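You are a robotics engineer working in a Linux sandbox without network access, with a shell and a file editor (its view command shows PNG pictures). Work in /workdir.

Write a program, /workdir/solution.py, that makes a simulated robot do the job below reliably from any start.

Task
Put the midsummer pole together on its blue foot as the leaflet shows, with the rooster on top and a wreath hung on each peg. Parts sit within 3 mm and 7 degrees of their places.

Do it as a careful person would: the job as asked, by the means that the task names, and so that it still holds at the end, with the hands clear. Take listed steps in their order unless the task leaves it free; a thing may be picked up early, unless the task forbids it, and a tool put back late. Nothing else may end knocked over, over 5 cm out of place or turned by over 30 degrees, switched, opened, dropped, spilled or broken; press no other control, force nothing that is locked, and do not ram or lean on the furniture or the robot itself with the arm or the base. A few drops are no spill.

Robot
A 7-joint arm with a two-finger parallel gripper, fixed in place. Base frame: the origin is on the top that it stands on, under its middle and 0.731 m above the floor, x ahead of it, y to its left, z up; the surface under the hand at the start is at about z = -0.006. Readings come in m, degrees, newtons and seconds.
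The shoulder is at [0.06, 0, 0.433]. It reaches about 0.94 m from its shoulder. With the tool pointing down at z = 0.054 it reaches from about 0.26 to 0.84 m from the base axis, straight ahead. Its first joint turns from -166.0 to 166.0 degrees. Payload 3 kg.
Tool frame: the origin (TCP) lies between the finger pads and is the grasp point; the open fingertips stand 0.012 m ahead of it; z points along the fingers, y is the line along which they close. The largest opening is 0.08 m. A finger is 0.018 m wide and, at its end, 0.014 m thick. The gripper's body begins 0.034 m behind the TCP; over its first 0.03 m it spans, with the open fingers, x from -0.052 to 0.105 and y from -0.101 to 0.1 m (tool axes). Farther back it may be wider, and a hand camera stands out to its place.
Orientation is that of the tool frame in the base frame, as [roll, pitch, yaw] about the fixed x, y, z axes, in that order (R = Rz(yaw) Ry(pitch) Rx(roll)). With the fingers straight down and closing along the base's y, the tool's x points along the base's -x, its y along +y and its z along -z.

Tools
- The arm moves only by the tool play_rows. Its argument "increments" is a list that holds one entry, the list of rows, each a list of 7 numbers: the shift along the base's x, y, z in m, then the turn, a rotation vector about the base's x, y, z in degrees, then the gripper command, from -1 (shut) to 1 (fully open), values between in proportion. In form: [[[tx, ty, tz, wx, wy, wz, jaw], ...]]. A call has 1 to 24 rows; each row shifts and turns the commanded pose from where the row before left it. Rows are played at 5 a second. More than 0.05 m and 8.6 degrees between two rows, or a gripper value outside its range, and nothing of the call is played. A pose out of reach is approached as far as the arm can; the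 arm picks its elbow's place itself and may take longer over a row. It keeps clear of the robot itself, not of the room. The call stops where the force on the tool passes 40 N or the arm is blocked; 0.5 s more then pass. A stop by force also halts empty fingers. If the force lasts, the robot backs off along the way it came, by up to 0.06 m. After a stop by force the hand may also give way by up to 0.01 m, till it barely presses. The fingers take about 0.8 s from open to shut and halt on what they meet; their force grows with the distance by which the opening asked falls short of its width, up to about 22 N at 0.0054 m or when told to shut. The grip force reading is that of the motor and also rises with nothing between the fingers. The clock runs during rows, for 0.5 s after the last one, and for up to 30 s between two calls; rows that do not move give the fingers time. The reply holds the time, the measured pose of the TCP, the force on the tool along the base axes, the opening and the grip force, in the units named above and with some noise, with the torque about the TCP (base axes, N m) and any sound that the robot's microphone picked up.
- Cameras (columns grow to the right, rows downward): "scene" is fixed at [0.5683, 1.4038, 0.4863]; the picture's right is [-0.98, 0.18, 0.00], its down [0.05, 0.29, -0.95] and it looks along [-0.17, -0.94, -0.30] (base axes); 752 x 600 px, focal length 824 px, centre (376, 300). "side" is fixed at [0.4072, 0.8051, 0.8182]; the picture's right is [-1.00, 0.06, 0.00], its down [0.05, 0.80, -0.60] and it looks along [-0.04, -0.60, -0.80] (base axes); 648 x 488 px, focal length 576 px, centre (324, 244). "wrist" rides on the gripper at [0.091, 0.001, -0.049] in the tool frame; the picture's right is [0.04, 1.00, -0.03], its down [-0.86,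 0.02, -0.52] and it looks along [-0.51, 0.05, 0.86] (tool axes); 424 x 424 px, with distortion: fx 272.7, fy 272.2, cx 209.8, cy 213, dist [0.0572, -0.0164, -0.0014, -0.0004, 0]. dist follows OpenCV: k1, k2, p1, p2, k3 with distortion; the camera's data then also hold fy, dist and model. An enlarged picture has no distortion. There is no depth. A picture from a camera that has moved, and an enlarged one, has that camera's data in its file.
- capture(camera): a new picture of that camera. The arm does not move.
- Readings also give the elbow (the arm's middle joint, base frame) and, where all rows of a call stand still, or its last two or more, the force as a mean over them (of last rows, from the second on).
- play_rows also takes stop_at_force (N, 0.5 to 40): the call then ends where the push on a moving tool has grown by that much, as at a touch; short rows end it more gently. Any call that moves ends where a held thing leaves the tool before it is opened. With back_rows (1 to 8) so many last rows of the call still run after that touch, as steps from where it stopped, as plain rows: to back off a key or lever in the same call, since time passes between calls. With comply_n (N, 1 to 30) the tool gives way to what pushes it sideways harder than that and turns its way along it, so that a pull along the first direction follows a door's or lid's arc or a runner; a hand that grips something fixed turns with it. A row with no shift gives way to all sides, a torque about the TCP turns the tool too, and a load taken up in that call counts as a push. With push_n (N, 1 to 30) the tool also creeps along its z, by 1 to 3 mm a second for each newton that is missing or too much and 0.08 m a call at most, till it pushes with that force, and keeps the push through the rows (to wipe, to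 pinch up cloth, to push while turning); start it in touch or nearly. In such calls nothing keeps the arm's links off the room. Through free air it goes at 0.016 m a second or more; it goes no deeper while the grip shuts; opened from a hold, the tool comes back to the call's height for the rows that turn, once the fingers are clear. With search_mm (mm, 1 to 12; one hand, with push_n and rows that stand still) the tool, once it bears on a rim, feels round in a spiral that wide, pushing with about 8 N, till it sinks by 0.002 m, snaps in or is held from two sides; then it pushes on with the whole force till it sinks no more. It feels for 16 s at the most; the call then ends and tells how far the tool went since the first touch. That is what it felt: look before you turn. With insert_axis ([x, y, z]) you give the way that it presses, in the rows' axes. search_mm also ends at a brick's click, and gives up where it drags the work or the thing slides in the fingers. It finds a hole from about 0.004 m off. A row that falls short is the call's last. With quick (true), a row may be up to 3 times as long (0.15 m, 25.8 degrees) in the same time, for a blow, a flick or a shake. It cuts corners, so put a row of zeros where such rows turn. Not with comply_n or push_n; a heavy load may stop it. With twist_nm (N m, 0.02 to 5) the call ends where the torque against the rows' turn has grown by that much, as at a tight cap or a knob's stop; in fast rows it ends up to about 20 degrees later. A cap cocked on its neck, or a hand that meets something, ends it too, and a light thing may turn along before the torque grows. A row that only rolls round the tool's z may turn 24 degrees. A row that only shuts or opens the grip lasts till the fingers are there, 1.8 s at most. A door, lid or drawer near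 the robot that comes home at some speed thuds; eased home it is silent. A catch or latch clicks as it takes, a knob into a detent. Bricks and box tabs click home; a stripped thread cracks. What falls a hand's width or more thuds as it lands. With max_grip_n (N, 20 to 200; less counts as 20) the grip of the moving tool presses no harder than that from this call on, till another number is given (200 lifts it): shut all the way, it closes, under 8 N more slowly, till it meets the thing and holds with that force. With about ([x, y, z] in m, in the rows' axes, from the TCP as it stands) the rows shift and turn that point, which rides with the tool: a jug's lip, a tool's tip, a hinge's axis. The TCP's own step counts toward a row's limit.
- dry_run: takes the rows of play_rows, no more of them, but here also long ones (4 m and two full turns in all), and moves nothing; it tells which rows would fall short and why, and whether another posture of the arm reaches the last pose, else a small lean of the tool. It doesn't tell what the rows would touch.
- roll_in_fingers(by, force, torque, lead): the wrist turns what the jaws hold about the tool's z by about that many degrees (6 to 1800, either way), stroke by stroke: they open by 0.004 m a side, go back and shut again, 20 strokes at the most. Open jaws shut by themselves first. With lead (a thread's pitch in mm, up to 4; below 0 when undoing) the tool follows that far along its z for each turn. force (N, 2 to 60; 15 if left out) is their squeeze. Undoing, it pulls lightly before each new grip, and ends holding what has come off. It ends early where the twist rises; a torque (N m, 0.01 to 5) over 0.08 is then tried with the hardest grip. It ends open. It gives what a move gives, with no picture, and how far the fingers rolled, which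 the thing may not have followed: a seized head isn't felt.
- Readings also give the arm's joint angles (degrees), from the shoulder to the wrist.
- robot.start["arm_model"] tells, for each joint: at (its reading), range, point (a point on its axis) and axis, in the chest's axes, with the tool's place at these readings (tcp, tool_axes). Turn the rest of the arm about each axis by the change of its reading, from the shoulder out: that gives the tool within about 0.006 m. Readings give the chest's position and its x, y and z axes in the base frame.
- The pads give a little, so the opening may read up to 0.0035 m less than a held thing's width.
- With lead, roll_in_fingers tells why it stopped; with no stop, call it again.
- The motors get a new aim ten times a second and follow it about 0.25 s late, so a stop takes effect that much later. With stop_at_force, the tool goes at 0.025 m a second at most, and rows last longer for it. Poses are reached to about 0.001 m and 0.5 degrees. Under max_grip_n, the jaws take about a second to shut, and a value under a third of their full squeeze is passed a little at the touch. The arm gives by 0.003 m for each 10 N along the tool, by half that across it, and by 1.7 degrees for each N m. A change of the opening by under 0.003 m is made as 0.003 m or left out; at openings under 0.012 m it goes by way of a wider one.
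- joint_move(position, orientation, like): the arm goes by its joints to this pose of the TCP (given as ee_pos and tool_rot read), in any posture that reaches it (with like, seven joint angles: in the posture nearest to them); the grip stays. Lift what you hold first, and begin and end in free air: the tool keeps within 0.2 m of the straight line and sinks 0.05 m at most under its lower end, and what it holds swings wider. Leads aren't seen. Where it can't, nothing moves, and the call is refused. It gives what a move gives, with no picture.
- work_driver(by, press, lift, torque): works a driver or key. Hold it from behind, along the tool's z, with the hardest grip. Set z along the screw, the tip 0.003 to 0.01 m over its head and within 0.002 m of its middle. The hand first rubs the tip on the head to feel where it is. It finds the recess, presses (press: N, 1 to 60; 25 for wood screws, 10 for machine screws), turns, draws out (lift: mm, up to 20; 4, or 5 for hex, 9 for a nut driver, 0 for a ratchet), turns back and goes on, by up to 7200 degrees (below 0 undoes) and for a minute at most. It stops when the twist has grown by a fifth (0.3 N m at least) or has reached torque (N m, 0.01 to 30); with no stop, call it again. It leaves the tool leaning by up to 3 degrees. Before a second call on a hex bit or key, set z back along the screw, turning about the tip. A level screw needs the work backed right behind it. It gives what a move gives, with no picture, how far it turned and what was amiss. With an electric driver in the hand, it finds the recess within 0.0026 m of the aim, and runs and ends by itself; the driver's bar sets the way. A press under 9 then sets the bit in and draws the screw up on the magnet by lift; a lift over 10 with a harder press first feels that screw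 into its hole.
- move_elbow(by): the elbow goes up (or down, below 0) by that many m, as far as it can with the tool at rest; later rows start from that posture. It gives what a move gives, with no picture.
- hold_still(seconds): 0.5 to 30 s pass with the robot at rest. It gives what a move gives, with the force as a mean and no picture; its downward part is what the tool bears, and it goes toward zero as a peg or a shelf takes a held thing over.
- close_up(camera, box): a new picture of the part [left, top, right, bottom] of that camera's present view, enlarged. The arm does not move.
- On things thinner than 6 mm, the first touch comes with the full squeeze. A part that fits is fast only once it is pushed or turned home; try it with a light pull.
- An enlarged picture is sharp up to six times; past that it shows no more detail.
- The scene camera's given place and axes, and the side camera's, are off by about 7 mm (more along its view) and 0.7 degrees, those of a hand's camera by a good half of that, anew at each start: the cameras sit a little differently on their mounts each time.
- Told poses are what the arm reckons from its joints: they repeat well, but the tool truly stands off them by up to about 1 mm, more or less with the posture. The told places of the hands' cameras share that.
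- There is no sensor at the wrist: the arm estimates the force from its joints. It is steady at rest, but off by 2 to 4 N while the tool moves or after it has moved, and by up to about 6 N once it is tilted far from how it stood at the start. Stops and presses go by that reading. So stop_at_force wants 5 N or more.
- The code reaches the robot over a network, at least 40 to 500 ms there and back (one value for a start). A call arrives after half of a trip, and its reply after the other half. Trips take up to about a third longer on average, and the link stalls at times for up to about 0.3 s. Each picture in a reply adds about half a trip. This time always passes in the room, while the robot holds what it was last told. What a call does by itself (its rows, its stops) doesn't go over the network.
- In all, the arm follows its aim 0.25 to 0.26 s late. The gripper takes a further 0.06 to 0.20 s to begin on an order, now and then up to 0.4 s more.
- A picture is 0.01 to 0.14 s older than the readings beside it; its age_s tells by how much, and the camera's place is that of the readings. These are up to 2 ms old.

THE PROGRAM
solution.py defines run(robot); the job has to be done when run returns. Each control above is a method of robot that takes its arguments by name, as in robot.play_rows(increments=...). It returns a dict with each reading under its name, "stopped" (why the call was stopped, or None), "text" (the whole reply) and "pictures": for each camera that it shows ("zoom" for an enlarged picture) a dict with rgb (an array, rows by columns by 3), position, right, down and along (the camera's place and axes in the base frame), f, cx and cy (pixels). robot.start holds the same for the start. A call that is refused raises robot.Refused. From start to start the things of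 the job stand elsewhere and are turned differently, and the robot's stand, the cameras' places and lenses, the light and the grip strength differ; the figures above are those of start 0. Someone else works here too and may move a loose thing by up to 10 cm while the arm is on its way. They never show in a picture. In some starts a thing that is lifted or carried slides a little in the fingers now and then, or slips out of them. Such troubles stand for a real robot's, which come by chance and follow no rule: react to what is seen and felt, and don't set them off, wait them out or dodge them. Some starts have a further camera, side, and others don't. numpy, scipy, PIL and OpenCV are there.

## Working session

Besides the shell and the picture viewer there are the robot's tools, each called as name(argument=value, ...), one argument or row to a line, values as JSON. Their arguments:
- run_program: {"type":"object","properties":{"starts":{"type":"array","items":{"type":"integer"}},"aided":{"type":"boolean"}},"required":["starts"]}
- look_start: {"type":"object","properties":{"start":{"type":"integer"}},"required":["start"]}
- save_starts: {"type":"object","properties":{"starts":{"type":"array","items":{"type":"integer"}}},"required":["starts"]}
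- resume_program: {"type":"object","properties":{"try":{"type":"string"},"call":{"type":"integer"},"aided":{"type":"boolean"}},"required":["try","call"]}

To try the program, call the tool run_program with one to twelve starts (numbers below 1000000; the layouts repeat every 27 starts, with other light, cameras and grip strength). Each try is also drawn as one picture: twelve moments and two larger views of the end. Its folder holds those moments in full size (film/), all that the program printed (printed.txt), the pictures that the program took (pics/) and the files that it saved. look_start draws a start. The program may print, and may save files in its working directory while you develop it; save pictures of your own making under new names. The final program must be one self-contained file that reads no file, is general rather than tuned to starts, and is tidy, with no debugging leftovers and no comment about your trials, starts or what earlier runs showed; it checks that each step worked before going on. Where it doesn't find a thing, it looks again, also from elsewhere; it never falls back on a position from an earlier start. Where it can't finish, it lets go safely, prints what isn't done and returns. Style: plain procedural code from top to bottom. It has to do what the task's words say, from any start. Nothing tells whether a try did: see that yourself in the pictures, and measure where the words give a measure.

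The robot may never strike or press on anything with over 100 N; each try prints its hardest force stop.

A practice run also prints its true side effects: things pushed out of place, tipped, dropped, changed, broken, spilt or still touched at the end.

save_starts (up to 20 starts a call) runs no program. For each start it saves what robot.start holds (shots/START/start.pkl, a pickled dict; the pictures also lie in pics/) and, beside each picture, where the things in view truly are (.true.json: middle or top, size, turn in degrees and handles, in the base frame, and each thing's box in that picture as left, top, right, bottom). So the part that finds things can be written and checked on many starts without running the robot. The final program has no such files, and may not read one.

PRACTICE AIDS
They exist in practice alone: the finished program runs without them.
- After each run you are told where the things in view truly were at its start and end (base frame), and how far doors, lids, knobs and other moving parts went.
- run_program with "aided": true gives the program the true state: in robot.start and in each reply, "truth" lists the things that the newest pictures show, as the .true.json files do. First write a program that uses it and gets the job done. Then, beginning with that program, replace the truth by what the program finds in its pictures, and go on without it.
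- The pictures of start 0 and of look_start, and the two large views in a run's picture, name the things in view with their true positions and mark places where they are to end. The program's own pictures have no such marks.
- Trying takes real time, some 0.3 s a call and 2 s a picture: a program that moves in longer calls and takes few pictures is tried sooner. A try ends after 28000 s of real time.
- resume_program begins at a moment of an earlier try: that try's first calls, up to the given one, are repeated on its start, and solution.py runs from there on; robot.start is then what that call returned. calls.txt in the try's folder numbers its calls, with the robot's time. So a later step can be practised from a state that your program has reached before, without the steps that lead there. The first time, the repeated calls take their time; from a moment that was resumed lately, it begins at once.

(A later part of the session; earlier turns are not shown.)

```bash
cd /workdir && sed -n 1,330p src/g_work.py
```

```text
# ---------------------------------------------------------------- taking a part

# The turns about a part's own axis that a wide view doesn't tell apart.
SPINS = {"pole": range(0, 90, 18), "garland": range(0, 90, 10), "spire": range(0, 90, 18)}


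def refit(w, name, pose, views):
    """Measure a loose part; if it then stands flat on the board or the desk, take it to do so exactly."""
    pose, shares = measure(w, name, pose, views, (5, 5, 4, 3, 3, 8), (2, 1))
    lean = np.degrees(np.cross(pose[:3, 2], UP))
    if np.linalg.norm(lean) < 3:
        upright = turned(pose, middle_of(name, pose), lean)
        height = skin_of(name, upright)[:, 2].min() - w["ground"]
        for level in (0, -BOARD_THICKNESS):
            if abs(height - level) < 0.002:
                return measure(w, name, frame(UP * (level - height)) @ upright, views, (3, 3, 0.4, 0.1, 0.1, 5), (2, 1))
    return pose, shares


def best_fit(w, name, likely, views, turns, spins, tilt):
    """The pose that fits best when sought from each likely one, turned and spun in each of these ways."""
    guesses = [turned(pose, carry(pose, coloured_core(kind_of(name))[1]), turn) @ about("z", spin)
               for pose, turn, spin in product(likely, turns, spins)]
    trials = [measure(w, name, guess, views, (5, 5, 4, tilt, tilt, 8), (8, 4, 2, 1)) for guess in guesses]
    desk = w["ground"] - BOARD_THICKNESS
    pose = max(trials, key=lambda trial: trial[1].mean() - 20 * max(0, desk - skin_of(name, trial[0])[:, 2].min()))[0]
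    return pose @ CROSSBAR_FLIP if name == "crossbar" and pose[2, 2] < -0.3 else pose


def fit_loose(w, name, views):
    """Fit a loose part as it would rest, and if that fails, as if it leant on something."""
    kind, rough = kind_of(name), w["poses"][name]
    spot, spins, turns = carry(rough, coloured_core(kind)[1])[:2], SPINS.get(kind, [0]), (UP * 0, UP * 180)
    likely = [rough] + [pose for _, pose in candidates(w, kind, views, [spot], RESTS[kind])]
    fit = refit(w, name, best_fit(w, name, likely if has_fallen(w, name) else [rough], views, turns, spins, 3), views)
    if fit[1].min() > 0.45:
        return fit
    leaning = best_fit(w, name, [fit[0], *likely], views, product((0, -30, 30), (0, -30, 30), [0]), [0], 15)
    other = refit(w, name, best_fit(w, name, [leaning], views, turns, spins, 8), views)
    return other if other[1].mean() > fit[1].mean() + 0.08 else fit


def by_its_leaves(w, pose, views):
    """The crossbar's pose, turned over if need be: of its two faces with a hole, only the upper has leaves."""
    cameras = np.array([inverse(eye(w, view) @ pose)[:3, 3] for view in views])
    facing = cameras[:, 2] / np.linalg.norm(cameras, axis=1)
    view, upper = max(zip(views, facing), key=lambda entry: abs(entry[1]))
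    grid = np.dstack(np.meshgrid(np.arange(-75, 75, 0.5), np.arange(-6.5, 7, 0.5), 2 * PEG_Z * (upper > 0))) * MM
    spots = pixels(view, carry(eye(w, view) @ pose, grid)).astype(np.float32)
    face = np.log(cv2.remap(view["rgb"], spots, None, cv2.INTER_LINEAR)[..., 1] + 10.0)
    fine, coarse = (cv2.GaussianBlur(face, (0, 0), size) for size in (1.2, 5))
    leafy = np.median(np.abs(fine - coarse)) > 0.018
    return pose if leafy == (upper > 0) else pose @ CROSSBAR_FLIP


def locate(w, name):
    """Measure a loose part closely from two sides, and what it may have fallen on; returns the views."""
    kind, rough, views = kind_of(name), w["poses"][name], []
    spot = middle_of(name, rough)[:2]
    for _ in range(2):
        go_and_face(w, name, skin_of(name, rough), 0.24 if kind in ("pole", "crossbar") else 0.18, views)
        views.append(take_view(w, "wrist", skin_of(name, rough), 0.035 if has_fallen(w, name) else 0.014))
    pose, shares = fit_loose(w, name, views)
    if shares.min() < 0.33:
        w["decoys"] += [spot] * int(shares.mean() < 0.28)
        del w["poses"][name]
        raise Trouble(f"the {name} is not where it was seen")
    w["poses"][name] = by_its_leaves(w, pose, views) if name == "crossbar" and pose[2, 2] < 0.3 else pose
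    for other in [other for other in w["poses"] if other not in (name, *w["stack"])]:
        if has_fallen(w, name) and apart(w["poses"][other], pose)[0] < 0.07:
            beside, shares = fit_loose(w, other, views)
            if shares.min() > 0.55:
                w["poses"][other] = beside
    return views


def look_again(w, name, views):
    """Add a view of a loose part from where the hand is, and make sure that it is still there."""
    old = w["poses"][name]
    views.append(take_view(w, "wrist", skin_of(name, old)))
    pose, shares = refit(w, name, old, views)
    if shares[-1] < 0.3:
        del w["poses"][name]
        raise Trouble(f"the {name} has been moved")
    w["poses"][name] = pose
    return pose


def settle(w, goal):
    """Creep up on a pose till the readings say that the tool is there."""
    for _ in range(3):
        if within(tool_pose(w), goal, 0.3, 0.25):
            break
        glide(w, goal, 0.008)


def headroom(points):
    """How far points can rise, up to 5 cm, before they come near the overhang of the robot's stand."""
    low, high = STAND_POINTS.min(0) - 0.014, STAND_POINTS.max(0) + 0.014
    under = np.all((points[:, :2] > low[:2]) & (points[:, :2] < high[:2]), axis=1)
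    return (low[2] - points[under, 2]).min(initial=0.05)


def way_out(w, name, upward):
    """The tool's poses by which a gripped part is lifted, and drawn out from under the stand if it lies there."""
    way, points = [tool_pose(w)], obstacles(w)
    way.append(frame(upward * headroom(skin_of(name, w["poses"][name]))) @ way[0])
    outside = [(-np.inf, way[1])]
    for distance, angle in product(np.arange(0, 0.12, 0.01), range(-90, 91, 15)):
        halfway, tool = (frame(about("z", angle)[:3, 0] * distance * share) @ way[1] for share in (0.5, 1))
        if headroom(skin_of(name, tool @ w["grip"])) == 0.05:
            if distance == 0:
                return way
            stops = [(pose, posture(w, pose)) for pose in (halfway, tool, at(0, 0, 60) @ tool)]
            if all(joints is not None for _, joints in stops):
                outside.append((min(room(w, *stop, points) for stop in stops) - 0.1 * distance, tool))
    return way + [max(outside, key=lambda entry: entry[0])[1]]


def close_on(w, name, hold, width, rough=False):
    """Shut the fingers on a part, which they centre between them."""
    set_opening(w, 0)
    if not (0.004 if rough else width - 0.0045) < w["reading"]["width"] < width + 0.0025:
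        raise Trouble(f"the fingers did not get the {name} squarely")
    change = inverse(tool_pose(w)) @ w["poses"][name] @ hold
    centred = frame(change[:3, 3] * (1, 0, 1), turn_between(np.eye(4), change) * (0, 1, 0))
    w["grip"] = w["first grip"] = centred @ inverse(hold)
    w["held"], w["held width"], w["fumbles"] = name, w["reading"]["width"], 0


def grasp(w, name, plan, views):
    """Bring the fingers round a loose part, looking at it again on the way, and shut them."""
    hold = inverse(w["poses"][name]) @ plan["take"]
    clear = max(skin_of(name, w["poses"][name])[:, 2].max() + 0.012, w["ground"] + 0.035)
    rise = frame(plan["upward"] * min(0.05, clear - hand_heights(plan["take"], 0).min()))
    opening = opening_for(plan["take"], plan["width"], obstacles(w, but=name))
    w["failed grips"].append(plan["take"])
    set_opening(w, max(opening, 0.04))
    travel(w, rise @ plan["take"], wary=inside_board(w, middle_of(name, w["poses"][name])) < 0.02)
    tool = look_again(w, name, views) @ hold
    set_opening(w, opening)
    glide(w, rise @ tool)
    try:
        if creep(w, tool):
            settle(w, look_again(w, name, views) @ hold)
        elif apart(tool_pose(w), tool)[0] > 2.5 * MM:
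            raise Trouble(f"the hand met something on its way to the {name}")
        close_on(w, name, hold, plan["width"], rough="shift" in plan)
    except Trouble:
        set_opening(w, opening)
        glide(w, rise @ tool, 0.006)
        raise
    w["failed grips"].pop()


def lift(w, name, upward):
    """Lift the gripped part, and mark the holder that it leaves on the board."""
    if name not in ("garland", "crossbar", *w["picked"]):
        points = thinned(skin_of(name, w["poses"][name]), 5 * MM)
        points = points[points[:, 2] < w["ground"] + 0.02]
        w["fittings"] = np.vstack([w["fittings"], *[points + step for step in discs((0.008, 0), corners=6)]])
    way = w["picked"][name] = way_out(w, name, upward)
    may_jam = name in ("pole", "spire", "rooster") and w["tries"].count(f"lift {name}") < 3
    if glide(w, way[1], 0.004, stop_at_force=7 if may_jam else 25):
        w["tries"].append(f"lift {name}")
        set_down(w, way[:2])
        raise Trouble(f"the {name} stuck when it was lifted")
    for tool in way[2:]:
        glide(w, tool, 0.006)


def set_down(w, way):
    """Set the held part down from the end of a way out, gone backward."""
    name = w["held"]
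    for tool in way[-2::-1]:
        creep(w, tool)
    w["held"], w["poses"][name] = None, tool_pose(w) @ w["grip"]
    set_opening(w, released(w["held width"]))
    glide(w, way[1], 0.006)


def pick(w, name):
    """Grip a loose part so that it can be put on, and lift it; one that lies too awkwardly is moved first."""
    views = locate(w, name)
    plan = plan_grip(w, name)
    if plan["cost"] == np.inf:
        plan = plan_shift(w, name)
    if plan["cost"] == np.inf:
        del w["poses"][name]
        raise Trouble(f"there is no way to grip the {name}")
    grip, w["turn"] = inverse(plan["take"]) @ w["poses"][name], None
    grasp(w, name, plan, views)
    if "shift" in plan:
        lift(w, name, plan["upward"])
        way = [frame(UP * rise) @ plan["shift"] @ w["picked"][name][0] for rise in (0, 0.05)]
        travel(w, way[-1])
        set_down(w, way)
        raise Trouble(f"the {name} had to be laid handier")
    w["grip"] = w["first grip"] = plan["swivel"] @ w["grip"]
    w["turn"] = inverse(seat_of(w, name) @ way_in(name)[-1]) @ plan["put"] @ plan["swivel"] @ grip
    lift(w, name, UP)


def put_back(w):
    """Set the held part down where it was taken from, to take it another way next time."""
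    way = w["picked"][w["held"]]
    w["failed grips"].append(way[0] if w["turn"] is None else tool_for(w, w["held"], way_in(w["held"])[-1]))
    travel(w, way[-1])
    set_down(w, way)


def take_off(w, name):
    """Grip a part that sits badly and draw it off again."""
    hold, width = plan_regrip(w, name)
    tool, miss = w["poses"][name] @ hold, (inverse(place_of(w, name)) @ w["poses"][name])[2, 3] / MM
    set_opening(w, width + 0.01)
    travel(w, tool @ at(0, 0, -45))
    try:
        creep(w, tool @ at(0, 0, -15))
        view = take_view(w, "wrist", skin_of(name, w["poses"][name]))
        w["poses"][name] = measure(w, name, w["poses"][name], [view], (1, 1, 1, 0.5, 0.5, 0.5))[0]
        creep(w, w["poses"][name] @ hold)
        close_on(w, name, hold, width)
    except Trouble:
        set_opening(w, width + 0.01)
        glide(w, tool @ at(0, 0, -45), 0.006)
        raise
    w["stack"].remove(name)
    w["turn"] = np.eye(4)
    if kind_of(name) == "wreath":
        glide(w, tool_for(w, name, way_in(name)[1]), 0.003)
        sight(w, name)
        settle(w, tool_for(w, name, way_in(name)[1]))
        if w["tries"].count(name) % 2 == 0:  # after two misses along the peg, aim against them
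            w["turn"] = at(0, 0, -0.6 * np.clip(miss, -3, 3))
    shift = (seat_of(w, name) @ clear_of_seat(name) - tool_pose(w) @ w["grip"])[:3, 3]
    glide(w, frame(shift) @ tool_pose(w), 0.003)


# ---------------------------------------------------------------- lining it up

# How far (degrees) a part that is held by round faces may have tipped, and spun about its own axis.
ROUND = {"pole": (0.2, 2), "garland": (1.5, 5), "spire": (0.2, 2), "rooster": (2.5, 2), "wreath": (2.5, 0.1)}
# How a part may have slid between the pads: along x and z (mm), and about y (degrees).
SLIDES = [at(x, 0, z) @ about("y", angle) for x, z, angle in product((0, -6, 6), (0, -6, 6), (0, -12, 12))]


def fit_stack(w, views, start, spread, reaches):
    """Fit the foot and what is on it to one view or two, from the given poses on.

    spread: the foot's shift (3) and turn, the pole's lean (2), the crossbar's tilt and turn, and the
    shift (3) and roll of the first of two cameras. Returns that camera's correction, and how well each view fits.
    """
    w["poses"].update(start)
    foot = start["foot"]
    entries = [{**with_others(w, view, name), "name": name, "eye": eye(w, view), "off": view is not views[-1]}
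               for name in start for view in views]

    def fitted(x, name):
        sways = kind_of(name) in ("crossbar", "wreath")
        pose = turned(inverse(foot) @ start[name], UP * 0.15, np.r_[0, x[6:8]] * sways)
        pose = turned(pose, SEATS["pole"][1][:3, 3], np.r_[x[4:6], 0] * (name != "foot"))
        return foot @ frame(x[:3] * MM, UP * x[3]) @ pose

    def slack(x):
        return frame(x[8:11] * MM, UP * x[11])

    x, shares = fit_outline(entries, lambda x, entry: slack(x * entry["off"]) @ entry["eye"] @ fitted(x, entry["name"]),
                            spread, reaches)
    shares = shares.reshape(-1, len(views)).max(0)
    if shares[-1] > 0 and shares.max() < 0.55:
        raise FootMoved("the foot is not where it was")
    w["poses"].update({name: fitted(x, name) for name in start})
    return inverse(slack(x)), shares


def sight_stack(w, name, views):
    """Correct the seat by the hand's camera and the fixed camera by the seat, or drop its view if that is blocked."""
    start = {other: w["inspected"][other] for other in w["stack"]}
    sway, reaches = (1, (8, 5, 3, 2, 1, 1)) if kind_of(name) == "wreath" else (0.25, (5, 3, 2, 1, 1))
    spread = [1, 1, 0.5, 0.3] + [sway] * 4 + [2.5, 2.5, 0.5, 0.2]
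    fix, shares = fit_stack(w, views, start, spread, reaches)
    if shares[0] >= 0.55:
        w["fixes"]["scene"] = w["fixes"]["scene"] @ fix
    else:
        del views[0]
        fit_stack(w, views, start, spread, reaches)


def held_by_flats(w):
    flats = {"pole": w["held width"] < 0.01, "crossbar": True, "rooster": abs(w["grip"][1, 1]) > 0.9}
    return flats.get(w["held"], False)


def sight_grip(w, name, views):
    """Measure how the held part sits between the pads."""
    entries = [{**with_others(w, view, name), "eye": eye(w, view) @ view["tool"]} for view in views]
    tip, spin = (0.2, 0.5) if held_by_flats(w) else ROUND[kind_of(name)]
    guesses = [slide @ w["first grip"] for slide in SLIDES]
    guesses += [w["first grip"] @ about("z", times * spin) for times in (-4, -2, 2, 4)]
    trials = []
    for guess in guesses:
        def grip(x):
            return frame(x[:3] * MM, x[3:6]) @ guess @ about("z", x[6])

        x, shares = fit_outline(entries, lambda x, entry: entry["eye"] @ grip(x),
                                (1.5, 0.3, 1.5, tip, 2, tip, spin), (5, 3, 2, 1, 1))
        edge_on = kind_of(name) == "wreath" and w["held width"] < 0.02 and not shares[:-1].any()
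        head_start = 0 if trials else 0.3 if edge_on else 0.08
        trials.append((shares[-1] + 0.5 * shares[:-1].sum() + head_start, shares, grip(x)))
        if len(trials) == 1 and shares[-1] > 0.65 and np.abs(x[:6]).max() < 2.5:
            break
    best = max(trials, key=lambda trial: trial[0])
    if best[1][-1] < 0.35 and best[1].mean() < 0.45:
        raise Trouble(f"the {name} is askew in the fingers")
    w["grip"] = best[2]
    if best is not trials[0]:
        w["first grip"] = best[2]


def joint_views(w, name):
    """Pictures of the held part and of the place where it meets its seat."""
    bounds = ((-18, 18), (-18, 18), (-35, 25)) if SEATS[name][2] else ((-28, 28), (-30, 18), (-20, 35))
    joint = carry(seat_of(w, name) @ at(0, 0, SEATS[name][2]), block(*bounds) * MM)
    points = np.vstack([joint, skin_of(name, tool_pose(w) @ w["grip"])])
    return [take_view(w, camera, points) for camera in w["cameras"]]
```

```bash
cd /workdir && sed -n 331,640p src/g_work.py
```

```text
def sight(w, name):
    """Measure the seat and the held part; once more if that has slid and so hides other things."""
    views = joint_views(w, name)
    for _ in range(2):
        before = w["grip"]
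        try:
            sight_stack(w, name, views)
        except FootMoved:
            sight_grip(w, name, views)
            sight_stack(w, name, views)
        sight_grip(w, name, views)
        if within(before, w["grip"], 3, 4):
            break


def tool_for(w, name, stage):
    """The tool's pose that has the held part at a stage of its way in."""
    return seat_of(w, name) @ stage @ w["turn"] @ inverse(w["grip"])


def line_up(w, name):
    """Bring the held part to just before its seat, measuring both till they are in line."""
    entry, clear = way_in(name)[0], clear_of_seat(name)
    over, hides_seat = tool_for(w, name, clear), kind_of(name) not in ("garland", "wreath")
    besides = [frame(over[:3, 1] * (aside, aside, 0)) @ over for aside in (0.035, -0.035) if hides_seat]
    travel(w, next((tool for tool in besides if route_to(w, tool)), over))
    sight(w, name)
    glide(w, tool_for(w, name, clear), 0.01)
    for allowed in (1.3, 1.5, 2, 2.5):
        settle(w, tool_for(w, name, entry))
        sight(w, name)
        if apart(tool_pose(w) @ w["grip"], tool_for(w, name, entry) @ w["grip"])[0] < allowed * MM:
            return settle(w, tool_for(w, name, entry))
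    glide(w, tool_for(w, name, clear), 0.004)
    raise FootMoved(f"the {name} could not be lined up")


# ---------------------------------------------------------------- putting it on

# Where (mm) to try next when a part catches on an edge.
NUDGES = [(0, 0)] * 2 + [*discs((0.6, 0), corners=6)[:, :2], *discs((1.2, 0), corners=8)[:, :2]]


def short_of_seat(w, name):
    """How far (mm) the held part still is above its place."""
    return (inverse(seat_of(w, name)) @ tool_pose(w) @ w["grip"])[2, 3] / MM


def ease_down(w, name, height, stride):
    """Lower the held part to a height (mm) over its place, or onto that; tells whether it got there."""
    for nudge in NUDGES:
        goal = frame(UP * (height - short_of_seat(w, name)) * MM) @ tool_pose(w)
        if not glide(w, goal, stride * MM, stop_at_force=6.5):
            return height > 0
        caught = short_of_seat(w, name)
        if caught < 2.5:
            return True
        glide(w, tool_for(w, name, at(0, 0, caught + 2)), MM)
        if not any(nudge):
            sight(w, name)
        settle(w, tool_for(w, name, at(*nudge, caught + 2)))
    return False


def slide_on(w, name):
    """Lower the held part onto its seat, slowly past each edge, and press it home."""
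    depth = SEATS[name][2]
    on = ease_down(w, name, depth - 4, 0.8)
    if on and name == "garland" and ease_down(w, name, SHOULDER_OF_POLE + 4, 2.5):
        sight(w, name)
        settle(w, tool_for(w, name, at(0, 0, SHOULDER_OF_POLE + 4)))
        if not ease_down(w, name, SHOULDER_OF_POLE - 3, 0.8):
            return
    if not (on and ease_down(w, name, 3, 2.5) and ease_down(w, name, -5, 0.8)):
        glide(w, tool_for(w, name, clear_of_seat(name)), 0.004)
        raise FootMoved(f"the {name} did not go on")
    play(w, [(0, 0, -MM, 0, 0, 0)] * 4 + [np.zeros(6)] * 2 + [(0, 0, 1.8 * MM, 0, 0, 0)] * 2)


def hang(w, name):
    """Pass the held wreath over its peg's head and lower it onto the peg."""
    for stage in way_in(name)[1:]:
        glide(w, tool_for(w, name, stage), 0.003)
    settle(w, tool_for(w, name, way_in(name)[-1]))


def let_go(w):
    name, w["held"] = w["held"], None
    w["poses"][name] = tool_pose(w) @ w["grip"]
    w["stack"].append(name)
    w["checked"] = []
    set_opening(w, released(w["held width"]))
    glide(w, tool_pose(w) @ at(0, 0, -45), 0.006)


# ---------------------------------------------------------------- checking the work

# How far each part may be from its place: sideways and up (mm), tilted and turned (degrees).
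PLAY = {"pole": (0.5, 0.3, 0.15, 0.3), "garland": (1, 1, 1, 4), "crossbar": (1, 1, 0.7, 3),
        "spire": (0.7, 1, 0.3, 3), "rooster": (1, 1, 1, 5), "wreath": (3, 2, 3, 5)}


def place_of(w, name):
    return seat_of(w, name) @ RESTS[kind_of(name)][0][0]


def misplacement(w, name):
    """How far (mm and degrees) a part is from its place."""
    pose = inverse(place_of(w, name)) @ w["poses"][name]
    if kind_of(name) == "wreath":
        return np.linalg.norm(pose[:3, 3]) / MM, np.degrees(np.arccos(min(1, abs(pose[2, 2]))))
    return np.linalg.norm(pose[:3, 3]) / MM, min(apart(pose, turn)[1] for turn in ALIKE[name])


def sits_well(w, name):
    """Whether a part is within the tolerance: well within it, unless it has been put on anew twice."""
    if ("first wreath" in w["stack"]) != ("second wreath" in w["stack"]):  # the pole leans till both hang
        return np.all(misplacement(w, name) < np.array([4, 6]))
    return np.all(misplacement(w, name) < np.array([2.5, 5] if w["tries"].count(name) < 2 else [3, 7]))


def wrong_ways(name):
    """How a part may have come to sit on its seat, other than as it should."""
    if kind_of(name) == "wreath":
        return [at(0, y, 0) @ about("z", angle) @ about("x", 90) for y, angle in product((-6, 3), (0, -20, 20))]
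    spins = {"garland": range(10, 90, 10), "rooster": range(15, 360, 15)}.get(name, [])
    return [at(0, 0, z) for z in range(5, SEATS[name][2] + 3, 5)] + [about("z", angle) for angle in spins]


def stack_up(w):
    """Take all that is on the foot to be just in its place."""
    for name in w["stack"][1:]:
        w["poses"][name] = place_of(w, name)


def inspect(w, name):
    """Look at a part on the foot from two sides and measure all that are on it; tells how well each fits."""
    own, views = skin_of(name, w["poses"][name]), []
    whole = np.vstack([skin_of(other, w["poses"][other]) for other in w["stack"]])
    for _ in range(2):
        go_and_face(w, name, own, 0.22, views)
        if not views and not w["held"]:
            set_opening(w, 0.08)
        views += [take_view(w, "wrist", points, 0.012) for points in (whole, own)]
    stack_up(w)
    start, seen = {other: w["poses"][other] for other in w["stack"]}, {}
    fix, shares = fit_stack(w, views[::2], start, (3, 3, 0.3, 2, 1, 1, 1, 1, 0.8, 0.8, 0.8, 0.1), (8, 5, 3, 2, 1, 1))
    if shares.min() < 0.45:
        raise FootMoved("the foot was moved between two looks")
    for view in views[:2]:
        view["told"] = view["told"] @ fix
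    for other in w["stack"][1:]:
        aside, up, tilt, turn = PLAY[kind_of(other)]
        pictures, spread = views[other == name::2], (aside, aside, up, tilt, tilt, turn)
        trials = [measure(w, other, w["poses"][other], pictures, spread)]
        if other == name and (name in ("garland", "rooster") or trials[0][1].mean() < 0.55):
            trials += [measure(w, name, seat_of(w, name) @ way, pictures, spread) for way in wrong_ways(name)]
        if other != "pole" or name == "pole":
            best = max(trials, key=lambda trial: trial[1].mean() + 0.04 * (trial is trials[0]))
            w["poses"][other], seen[other] = best
    if name == "crossbar":
        w["poses"][name] = by_its_leaves(w, w["poses"][name], views[1::2])
    w["inspected"] = dict(w["poses"])
    return seen


def inspect_all(w):
    """Measure anew how the foot stands and how the pole leans."""
    inspect(w, "spire" if "spire" in w["stack"] else "foot")


def crooked_parts(w):
    """The parts that have made too much use of their play; the pole's lean shows at the rooster."""
    plumb = w["poses"]["foot"] @ SEATS["pole"][1] @ SEATS["spire"][1] @ SEATS["rooster"][1]
    lean = np.linalg.norm(middle_of("rooster", w["poses"]["rooster"]) - middle_of("rooster", plumb)) / MM
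    faults = {"crossbar": misplacement(w, "crossbar")[1] / 2, "pole": lean / 2.2}
    return [name for name, fault in faults.items() if fault > 1 + 0.12 * w["tries"].count(f"straighten {name}")]


def straighten(w, name):
    """Grip a part where it is and square it up, together with the pole under it."""
    hold, width = plan_regrip(w, name)
    tool = w["poses"][name] @ hold
    opening = width + np.clip(hand_gaps(tool, width, obstacles(w, but=name))[0], 0.01, 0.02)
    set_opening(w, opening)
    travel(w, tool @ at(0, 0, -45))
    w["checked"] = []
    if creep(w, tool):
        set_opening(w, 0)
        stack_up(w)
        glide(w, w["poses"][name] @ hold, MM)
        settle(w, w["poses"][name] @ hold)
        set_opening(w, opening)
    glide(w, tool_pose(w) @ at(0, 0, -45), 0.006)


def check(w, name):
    """Make sure that a part sits as it should, and that the loose ones on top still do."""
    seen = inspect(w, name)
    w["checked"].append(name)
    for other in [other for other in w["done"][4:] if other not in w["checked"]]:
        if seen[other].max() > 0 and not (seen[other].max() > 0.4 and sits_well(w, other)):
            w["done"].remove(other)
    if seen[name].mean() < 0.4:
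        w["stack"].remove(name)
        del w["poses"][name], w["done"][-1:]  # the part before it is then checked once more
        raise Trouble(f"the {name} is not on its seat")
    if not sits_well(w, name):
        w["tries"].append(name)
        take_off(w, name)
        inspect_all(w)  # without its weight, the rest may lean another way
        raise Trouble(f"the {name} did not sit well")
    w["crooked"] = crooked_parts(w) if len(w["done"]) == len(SEATS) - 1 else []
    for part in w["crooked"]:
        if w["tries"].count(f"straighten {part}") < 3:
            w["tries"].append(f"straighten {part}")
            straighten(w, "rooster" if part == "pole" else part)
            raise Trouble(f"the {part} was not straight")
    w["done"].append(name)
    w["failed grips"] = []


# ---------------------------------------------------------------- the job

def mount(w, name):
    """Put one part on, going on from wherever it is now, and check the result."""
    over_seat = name in w["picked"] and np.linalg.norm((tool_pose(w) @ w["grip"] - seat_of(w, name))[:2, 3]) < 0.01
    if name not in w["poses"] and not over_seat:
        take_stock(w)
    if name not in w["poses"]:  # it may have slipped onto its seat
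        if name not in w["picked"]:
            raise Trouble(f"the {name} was not found")
        w["poses"][name] = place_of(w, name)
        w["stack"].append(name)
    if name not in w["stack"]:
        if not w["held"]:
            if name == "crossbar":
                choose_facing(w)
            w["inspected"] = dict(w["poses"])
            pick(w, name)
        line_up(w, name)
        (slide_on if SEATS[name][2] else hang)(w, name)
        let_go(w)
    check(w, name)


def find_foot_again(w):
    """Follow the foot, with what stands on it, to where it has been moved."""
    glide(w, above(w, tool_pose(w), SAFE_HEIGHT), 0.02)
    views = []
    for _ in range(3):
        go_and_face(w, "foot", w["poses"]["foot"][None, :3, 3], 0.42, views)
        views.append(take_view(w, "wrist"))
    follow_foot(w, views)
    inspect_all(w)


def next_step(w):
    if not w["cameras"]:
        get_bearings(w)
    elif w["foot lost"]:
        find_foot_again(w)
        w["foot lost"] = False
    elif w["held"] and (w["fumbles"] >= 3 or w["turn"] is None):
        put_back(w)
    else:
        mount(w, w["held"] or next(name for name in SEATS if name not in w["done"]))


def withdraw(w):
    """Set down what is still held and take the hand up, clear of the work."""
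    try:
        if w["held"]:
            put_back(w)
        travel(w, above(w, tool_pose(w), SAFE_HEIGHT + 0.09))
    except Trouble:
        if w["held"]:
            w["held"] = None
            creep(w, frame(UP * (w["ground"] - tool_pose(w)[2, 3])) @ tool_pose(w))
            set_opening(w, released(w["held width"]))
        glide(w, above(w, tool_pose(w), SAFE_HEIGHT), 0.01)


def new_world(robot):
    """All that the program knows, as it stands at the start."""
    start = robot.start
    return {"robot": robot, "reading": start, "opening": 0.08, "chance": np.random.default_rng(0),
            "mount": inverse(pose_read(start)) @ told_pose(start["pictures"]["wrist"]),
            "fixes": {"scene": np.eye(4), "wrist": np.eye(4)}, "cameras": [],
            "leaflet": np.zeros((0, 3)), "tray": np.zeros((0, 3)), "touched": np.zeros((0, 3)),
            "ground": 0.0, "poses": {}, "held": None, "stack": ["foot"], "done": [], "checked": [], "crooked": [],
            "picked": {}, "tries": [], "decoys": [], "failed grips": [], "fumbles": 0, "foot lost": False}


def run(robot):
    w, troubles = new_world(robot), 0
    while len(w["done"]) < len(SEATS) and troubles < 20:
        try:
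            next_step(w)
        except (Trouble, robot.Refused) as trouble:
            print(f"Trying again: {trouble}.")
            troubles += 1
            w["foot lost"] |= isinstance(trouble, FootMoved)
            w["fumbles"] += 1
    withdraw(w)
    amiss = [f"the {name} is not in its place" for name in SEATS if name not in w["done"]]
    amiss += [f"the {name} is not quite straight" for name in w["crooked"]]
    print(f"Not done: {', '.join(amiss)}." if amiss else "The midsummer pole is put together.")
```

run_program(
  starts=[2741,2742,2743,2744,2745,2746,2747,2748,2749,2750],
)

```text
start 2741: the program ran to its end; ended at 921 s after 501 calls; force stops 0; side effects: none; picture: runs/038_start2741/film.png
truly, at the start (base frame, m): pole foot middle [0.414, -0.246, 0.02], turned -67.0 degrees; leafy pole middle [0.367, -0.093, 0.081], turned -154.0 degrees; spoked garland middle [0.271, -0.009, 0.007], turned 129.0 degrees; leafy crossbar middle [0.237, -0.145, 0.007], turned -47.0 degrees; pole spire middle [0.628, -0.354, 0.031], turned 8.0 degrees; gilt rooster middle [0.525, -0.276, 0.021], turned 32.0 degrees; flower wreath middle [0.479, -0.38, 0.026], turned 125.0 degrees; flower wreath middle [0.527, -0.463, 0.026], turned 132.0 degrees; disc player play key middle [0.544, 0.192, 0.034], slid to -0.0 (shut 0.0, open 0.002); pocket diary middle [0.373, 0.124, 0.002], turned 10.0 degrees; folded glasses middle [0.501, 0.314, 0.056], turned -18.0 degrees; midsummer pole leaflet middle [0.698, -0.067, 0.127], turned -50.0 degrees; disc player middle [0.533, 0.29, 0.013], turned -46.0 degrees; disc player lid middle [0.503, 0.316, 0.029], turned to -0.0 degrees (shut 0.0, open 75.0); mobile phone middle [0.719, 0.165, -0.002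], turned 43.0 degrees; tall troll figure middle [0.738, 0.364, 0.222], turned -33.0 degrees
truly, at the end (base frame, m): pole foot middle [0.414, -0.246, 0.02], turned -67.0 degrees; leafy pole middle [0.414, -0.246, 0.093], turned -157.0 degrees; spoked garland middle [0.415, -0.247, 0.094], turned 22.0 degrees; leafy crossbar middle [0.425, -0.242, 0.149], turned 113.0 degrees; pole spire middle [0.414, -0.246, 0.188], turned -67.0 degrees; gilt rooster middle [0.415, -0.246, 0.228], turned 113.0 degrees; flower wreath middle [0.458, -0.297, 0.134], turned 116.0 degrees; flower wreath middle [0.406, -0.18, 0.134], turned -67.0 degrees; midsummer pole board middle [0.404, -0.251, 0.007], turned -48.0 degrees
truly, parts that move: disc player play key slides from 0 (shut) to 2 (open) mm: -0 at the start, -0 to -0 on the way, -0 at the end; disc player lid turns from 0 (shut) to 75 (open) degrees: -0 at the start, -0 to -0 on the way, -0 at the end; radio aerial tip slides from 0 (shut) to 170 (open) mm: 0 at the start, 0 to 0 on the way, 0 at the end
The midsummer pole is put together.

start 2742: the program ran to its end; ended at 925 s after 582 calls; force stops 1, the hardest at 40 N; side effects: none; picture: runs/038_start2742/film.png
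truly, at the start (base frame, m): pole foot middle [0.426, -0.259, 0.026], turned -39.0 degrees; leafy pole middle [0.377, -0.105, 0.088], turned 129.0 degrees; spoked garland middle [0.292, -0.073, 0.013], turned 111.0 degrees; leafy crossbar middle [0.247, -0.144, 0.014], turned 135.0 degrees; pole spire middle [0.552, -0.425, 0.038], turned 68.0 degrees; gilt rooster middle [0.527, -0.302, 0.027], turned -150.0 degrees; flower wreath middle [0.49, -0.373, 0.032], turned 140.0 degrees; flower wreath middle [0.523, -0.482, 0.032], turned 115.0 degrees; midsummer pole board middle [0.423, -0.248, 0.013], turned -51.0 degrees
truly, at the end (base frame, m): pole foot middle [0.426, -0.259, 0.026], turned -39.0 degrees; leafy pole middle [0.426, -0.259, 0.1], turned 51.0 degrees; spoked garland middle [0.427, -0.26, 0.1], turned -130.0 degrees; leafy crossbar middle [0.419, -0.267, 0.155], turned -39.0 degrees; pole spire middle [0.426, -0.26, 0.194], turned -132.0 degrees; gilt rooster middle [0.426, -0.259, 0.234], turned -42.0 degrees; flower wreath middle [0.366, -0.231, 0.14], turned 141.0 degrees; flower wreath middle [0.464, -0.314, 0.14], turned -40.0 degrees; midsummer pole board middle [0.423, -0.248, 0.013], turned -51.0 degrees
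truly, parts that move: disc player play key slides from 0 (shut) to 2 (open) mm: -0 at the start, -0 to -0 on the way, -0 at the end; disc player lid turns from 0 (shut) to 75 (open) degrees: -0 at the start, -0 to -0 on the way, -0 at the end
Trying again: the garland has been moved.
Trying again: the garland slipped out of the fingers.
The midsummer pole is put together.

start 2743: the program ran to its end; ended at 766 s after 476 calls; force stops 0; side effects: none; picture: runs/038_start2743/film.png
truly, at the start (base frame, m): pole foot middle [0.487, 0.149, 0.021], turned 88.0 degrees; leafy pole middle [0.342, 0.205, 0.083], turned 4.0 degrees; spoked garland middle [0.28, 0.221, 0.008], turned 158.0 degrees; leafy crossbar middle [0.309, 0.081, 0.009], turned 31.0 degrees; pole spire middle [0.661, 0.239, 0.033], turned 5.0 degrees; gilt rooster middle [0.725, 0.213, 0.022], turned 135.0 degrees; flower wreath middle [0.627, 0.093, 0.028], turned 178.0 degrees; flower wreath middle [0.721, 0.115, 0.028], turned -17.0 degrees; midsummer pole leaflet middle [0.563, 0.505, 0.128], turned 1.0 degrees; midsummer pole board middle [0.48, 0.147, 0.008], turned -2.0 degrees
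truly, at the end (base frame, m): pole foot middle [0.487, 0.149, 0.021], turned 88.0 degrees; leafy pole middle [0.488, 0.149, 0.095], turned -2.0 degrees; spoked garland middle [0.488, 0.149, 0.095], turned 89.0 degrees; leafy crossbar middle [0.488, 0.16, 0.151], turned 178.0 degrees; pole spire middle [0.488, 0.149, 0.19], turned 0.0 degrees; gilt rooster middle [0.489, 0.149, 0.229], turned 180.0 degrees; flower wreath middle [0.552, 0.168, 0.135], turned -3.0 degrees; flower wreath middle [0.424, 0.17, 0.136], turned -1.0 degrees; midsummer pole board middle [0.48, 0.147, 0.008], turned -2.0 degrees
truly, parts that move: disc player play key slides from 0 (shut) to 2 (open) mm: -0 at the start, -0 to -0 on the way, -0 at the end; disc player lid turns from 0 (shut) to 75 (open) degrees: -0 at the start, -0 to -0 on the way, -0 at the end
The midsummer pole is put together.

start 2744: the program ran to its end; ended at 740 s after 511 calls; force stops 0; side effects: none; picture: runs/038_start2744/film.png
truly, at the start (base frame, m): pole foot middle [0.425, -0.194, 0.021], turned -54.0 degrees; leafy pole middle [0.362, -0.032, 0.082], turned 137.0 degrees; spoked garland middle [0.271, 0.062, 0.008], turned 159.0 degrees; leafy crossbar middle [0.226, -0.106, 0.008], turned 126.0 degrees; pole spire middle [0.484, -0.151, 0.032], turned 150.0 degrees; gilt rooster middle [0.595, -0.29, 0.022], turned 170.0 degrees; flower wreath middle [0.49, -0.307, 0.027], turned -49.0 degrees; flower wreath middle [0.524, -0.399, 0.027], turned 136.0 degrees; midsummer pole leaflet middle [0.675, 0.009, 0.128], turned -39.0 degrees; midsummer pole board middle [0.413, -0.191, 0.008], turned -45.0 degrees; pocket diary middle [0.345, 0.265, 0.003], turned 30.0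 degrees; folded glasses middle [0.48, 0.378, 0.057], turned -15.0 degrees; disc player middle [0.514, 0.355, 0.014], turned -43.0 degrees
truly, at the end (base frame, m): pole foot middle [0.425, -0.194, 0.021], turned -54.0 degrees; leafy pole middle [0.425, -0.194, 0.094], turned -144.0 degrees; spoked garland middle [0.425, -0.194, 0.095], turned -144.0 degrees; leafy crossbar middle [0.434, -0.187, 0.15], turned 126.0 degrees; pole spire middle [0.425, -0.194, 0.189], turned 126.0 degrees; gilt rooster middle [0.426, -0.194, 0.229], turned 125.0 degrees; flower wreath middle [0.478, -0.234, 0.135], turned -54.0 degrees; flower wreath middle [0.403, -0.131, 0.135], turned -54.0 degrees; midsummer pole board middle [0.413, -0.191, 0.008], turned -45.0 degrees
truly, parts that move: disc player lid turns from 0 (shut) to 75 (open) degrees: -0 at the start, -0 to -0 on the way, -0 at the end
The midsummer pole is put together.

start 2745: the program ran to its end; ended at 650 s after 494 calls; force stops 0; side effects: none; picture: runs/038_start2745/film.png
truly, at the start (base frame, m): pole foot middle [0.414, 0.152, 0.017], turned 42.0 degrees; leafy pole middle [0.27, 0.185, 0.078], turned 19.0 degrees; spoked garland middle [0.369, 0.253, 0.004], turned 25.0 degrees; leafy crossbar middle [0.226, 0.095, 0.004], turned -6.0 degrees; pole spire middle [0.561, 0.171, 0.028], turned -61.0 degrees; gilt rooster middle [0.503, 0.25, 0.018], turned 133.0 degrees; flower wreath middle [0.565, 0.138, 0.023], turned -174.0 degrees; flower wreath middle [0.657, 0.148, 0.023], turned -174.0 degrees; midsummer pole leaflet middle [0.443, 0.511, 0.123], turned 9.0 degrees; midsummer pole board middle [0.413, 0.171, 0.004], turned 6.0 degrees; pocket diary middle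 [0.121, 0.368, -0.001], turned 44.0 degrees
truly, at the end (base frame, m): pole foot middle [0.415, 0.152, 0.017], turned 42.0 degrees; leafy pole middle [0.415, 0.152, 0.09], turned 42.0 degrees; spoked garland middle [0.415, 0.152, 0.091], turned -138.0 degrees; leafy crossbar middle [0.407, 0.145, 0.146], turned -48.0 degrees; pole spire middle [0.415, 0.152, 0.185], turned 132.0 degrees; gilt rooster middle [0.415, 0.153, 0.225], turned -48.0 degrees; flower wreath middle [0.359, 0.188, 0.131], turned -48.0 degrees; flower wreath middle [0.443, 0.092, 0.131], turned 130.0 degrees; midsummer pole board middle [0.413, 0.171, 0.004], turned 6.0 degrees
The midsummer pole is put together.

start 2746: the program ran to its end; ended at 1094 s after 603 calls; force stops 1, the hardest at 42 N; side effects: none; picture: runs/038_start2746/film.png
truly, at the start (base frame, m): pole foot middle [0.369, -0.17, 0.022], turned -34.0 degrees; leafy pole middle [0.348, -0.029, 0.083], turned 55.0 degrees; spoked garland middle [0.297, 0.011, 0.009], turned 144.0 degrees; leafy crossbar middle [0.236, -0.099, 0.009], turned 139.0 degrees; pole spire middle [0.529, -0.162, 0.033], turned -58.0 degrees; gilt rooster middle [0.403, -0.045, 0.023], turned -73.0 degrees; flower wreath middle [0.496, -0.302, 0.028], turned 156.0 degrees; flower wreath middle [0.571, -0.362, 0.028], turned 127.0 degrees; midsummer pole leaflet middle [0.665, 0.059, 0.128], turned -45.0 degrees; disc player play key middle [0.5, 0.301, 0.036], slid to -0.0 (shut 0.0, open 0.002); shaggy troll figure middle [0.814, 0.324, 0.225], turned -113.0 degrees; tall troll figure middle [0.684, 0.429, 0.224], turned -44.0 degrees; mobile phone middle [0.684, 0.302, 0.0], turned 56.0 degrees; folded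 glasses middle [0.437, 0.415, 0.057], turned -9.0 degrees; disc player middle [0.473, 0.396, 0.015], turned -37.0 degrees; disc player lid middle [0.439, 0.418, 0.031], turned to -0.0 degrees (shut 0.0, open 75.0)
truly, at the end (base frame, m): pole foot middle [0.369, -0.17, 0.022], turned -34.0 degrees; leafy pole middle [0.369, -0.169, 0.095], turned -124.0 degrees; spoked garland middle [0.368, -0.169, 0.095], turned 55.0 degrees; leafy crossbar middle [0.375, -0.16, 0.151], turned 146.0 degrees; pole spire middle [0.369, -0.169, 0.19], turned -34.0 degrees; gilt rooster middle [0.369, -0.169, 0.229], turned 146.0 degrees; flower wreath middle [0.433, -0.189, 0.136], turned 145.0 degrees; flower wreath middle [0.326, -0.118, 0.136], turned 146.0 degrees; midsummer pole board middle [0.428, -0.157, 0.009], turned -37.0 degrees
truly, parts that move: disc player play key slides from 0 (shut) to 2 (open) mm: -0 at the start, -0 to -0 on the way, -0 at the end; disc player lid turns from 0 (shut) to 75 (open) degrees: -0 at the start, -0 to -0 on the way, -0 at the end
Trying again: the pole slipped out of the fingers.
Trying again: the pole was not straight.
Trying again: the pole was not straight.
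The midsummer pole is put together.

start 2747: the program ran to its end; ended at 714 s after 554 calls; force stops 0; side effects: none; picture: runs/038_start2747/film.png
truly, at the start (base frame, m): pole foot middle [0.48, -0.174, 0.018], turned -112.0 degrees; leafy pole middle [0.373, -0.025, 0.079], turned -135.0 degrees; spoked garland middle [0.266, 0.062, 0.005], turned 73.0 degrees; leafy crossbar middle [0.272, -0.056, 0.005], turned 107.0 degrees; pole spire middle [0.447, -0.051, 0.029], turned -42.0 degrees; gilt rooster middle [0.639, -0.288, 0.019], turned -99.0 degrees; flower wreath middle [0.528, -0.273, 0.024], turned -41.0 degrees; flower wreath middle [0.594, -0.351, 0.024], turned 140.0 degrees; midsummer pole board middle [0.444, -0.158, 0.005], turned -40.0 degrees
truly, at the end (base frame, m): pole foot middle [0.481, -0.174, 0.018], turned -112.0 degrees; leafy pole middle [0.481, -0.174, 0.091], turned 68.0 degrees; spoked garland middle [0.481, -0.175, 0.092], turned -21.0 degrees; leafy crossbar middle [0.477, -0.184, 0.147], turned -22.0 degrees; pole spire middle [0.481, -0.174, 0.186], turned 68.0 degrees; gilt rooster middle [0.481, -0.174, 0.226], turned -23.0 degrees; flower wreath middle [0.414, -0.166, 0.132], turned -21.0 degrees; flower wreath middle [0.533, -0.216, 0.132], turned 157.0 degrees; midsummer pole board middle [0.444, -0.158, 0.005], turned -40.0 degrees
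truly, parts that move: disc player lid turns from 0 (shut) to 75 (open) degrees: -0 at the start, -0 to -0 on the way, -0 at the end; radio tuning dial turns from 0 (shut) to 280 (open) degrees: 35 at the start, 35 to 35 on the way, 35 at the end
Trying again: the first wreath did not sit well.
The midsummer pole is put together.

start 2748: the program ran to its end; ended at 659 s after 487 calls; force stops 0; side effects: none; picture: runs/038_start2748/film.png
truly, at the start (base frame, m): pole foot middle [0.441, -0.295, 0.025], turned 130.0 degrees; leafy pole middle [0.349, -0.105, 0.087], turned -142.0 degrees; spoked garland middle [0.352, 0.004, 0.01], turned -163.0 degrees; leafy crossbar middle [0.25, -0.144, 0.013], turned 139.0 degrees; pole spire middle [0.697, -0.403, 0.031], turned 78.0 degrees; gilt rooster middle [0.498, -0.38, 0.026], turned 148.0 degrees; flower wreath middle [0.459, -0.415, 0.031], turned 128.0 degrees; flower wreath middle [0.505, -0.513, 0.031], turned 115.0 degrees; midsummer pole leaflet middle [0.717, -0.103, 0.132], turned -49.0 degrees; disc player play key middle [0.575, 0.165, 0.039], slid to -0.0 (shut 0.0, open 0.002); midsummer pole board middle [0.407, -0.268, 0.012], turned -52.0 degrees; pocket diary middle [0.288, 0.149, 0.007], turned -98.0 degrees; folded glasses middle [0.539, 0.29, 0.061], turned -22.0 degrees; disc player middle [0.571, 0.264, 0.018], turned -50.0 degrees; disc player lid middle [0.542, 0.292, 0.034], turned to -0.0 degrees (shut 0.0, open 75.0); mobile phone middle [0.764, 0.12, 0.004], turned 34.0 degrees
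truly, at the end (base frame, m): pole foot middle [0.441, -0.295, 0.025], turned 130.0 degrees; leafy pole middle [0.441, -0.295, 0.099], turned -50.0 degrees; spoked garland middle [0.442, -0.295, 0.099], turned -50.0 degrees; leafy crossbar middle [0.45, -0.287, 0.154], turned 130.0 degrees; pole spire middle [0.441, -0.294, 0.193], turned -140.0 degrees; gilt rooster middle [0.442, -0.294, 0.233], turned 129.0 degrees; flower wreath middle [0.497, -0.331, 0.14], turned -63.0 degrees; flower wreath middle [0.415, -0.233, 0.139], turned -49.0 degrees; midsummer pole board middle [0.407, -0.268, 0.012], turned -52.0 degrees
truly, parts that move: disc player play key slides from 0 (shut) to 2 (open) mm: -0 at the start, -0 to -0 on the way, -0 at the end; disc player lid turns from 0 (shut) to 75 (open) degrees: -0 at the start, -0 to -0 on the way, -0 at the end; radio tuning dial turns from 0 (shut) to 280 (open) degrees: 35 at the start, 35 to 35 on the way, 35 at the end
The midsummer pole is put together.

start 2749: the program ran to its end; ended at 810 s after 542 calls; force stops 0; side effects: none; picture: runs/038_start2749/film.png
truly, at the start (base frame, m): pole foot middle [0.106, -0.455, 0.021], turned -137.0 degrees; leafy pole middle [0.177, -0.332, 0.083], turned 91.0 degrees; spoked garland middle [0.169, -0.219, 0.008], turned 38.0 degrees; leafy crossbar middle [0.041, -0.274, 0.009], turned -76.0 degrees; pole spire middle [0.139, -0.748, 0.033], turned -103.0 degrees; gilt rooster middle [0.216, -0.663, 0.022], turned 148.0 degrees; flower wreath middle [0.065, -0.617, 0.028], turned 89.0 degrees; flower wreath middle [0.037, -0.724, 0.028], turned 86.0 degrees; midsummer pole leaflet middle [0.451, -0.546, 0.128], turned -90.0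 degrees; midsummer pole board middle [0.119, -0.471, 0.008], turned -91.0 degrees
truly, at the end (base frame, m): pole foot middle [0.106, -0.455, 0.021], turned -137.0 degrees; leafy pole middle [0.106, -0.455, 0.095], turned 133.0 degrees; spoked garland middle [0.106, -0.455, 0.095], turned 133.0 degrees; leafy crossbar middle [0.114, -0.448, 0.151], turned 133.0 degrees; pole spire middle [0.105, -0.455, 0.19], turned 133.0 degrees; gilt rooster middle [0.106, -0.455, 0.229], turned 132.0 degrees; flower wreath middle [0.164, -0.49, 0.135], turned 132.0 degrees; flower wreath middle [0.076, -0.395, 0.135], turned 133.0 degrees; midsummer pole board middle [0.119, -0.471, 0.008], turned -91.0 degrees
truly, parts that move: disc player play key slides from 0 (shut) to 2 (open) mm: -0 at the start, -0 to -0 on the way, -0 at the end; disc player lid turns from 0 (shut) to 75 (open) degrees: -0 at the start, -0 to -0 on the way, -0 at the end
Trying again: the crossbar slipped out of the fingers.
The midsummer pole is put together.

start 2750: the program ran to its end; ended at 804 s after 504 calls; force stops 1, the hardest at 64 N; side effects: none; picture: runs/038_start2750/film.png
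truly, at the start (base frame, m): pole foot middle [0.378, -0.231, 0.019], turned -99.0 degrees; leafy pole middle [0.326, -0.099, 0.08], turned -48.0 degrees; spoked garland middle [0.294, 0.01, 0.006], turned 125.0 degrees; leafy crossbar middle [0.205, -0.131, 0.006], turned 152.0 degrees; pole spire middle [0.323, -0.151, 0.03], turned -93.0 degrees; gilt rooster middle [0.506, -0.355, 0.02], turned -171.0 degrees; flower wreath middle [0.461, -0.378, 0.025], turned 131.0 degrees; flower wreath middle [0.488, -0.472, 0.025], turned 148.0 degrees; midsummer pole board middle [0.38, -0.24, 0.006], turned -48.0 degrees
truly, at the end (base frame, m): pole foot middle [0.378, -0.231, 0.019], turned -99.0 degrees; leafy pole middle [0.378, -0.232, 0.092], turned 171.0 degrees; spoked garland middle [0.378, -0.232, 0.093], turned 81.0 degrees; leafy crossbar middle [0.376, -0.243, 0.148], turned -9.0 degrees; pole spire middle [0.378, -0.232, 0.187], turned 81.0 degrees; gilt rooster middle [0.378, -0.232, 0.227], turned -10.0 degrees; flower wreath middle [0.312, -0.242, 0.133], turned -9.0 degrees; flower wreath middle [0.439, -0.262, 0.133], turned 172.0 degrees; midsummer pole board middle [0.38, -0.24, 0.006], turned -48.0 degrees
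truly, parts that move: disc player play key slides from 0 (shut) to 2 (open) mm: -0 at the start, -0 to -0 on the way, -0 at the end; disc player lid turns from 0 (shut) to 75 (open) degrees: -0 at the start, -0 to -0 on the way, -0 at the end
The midsummer pole is put together.
```

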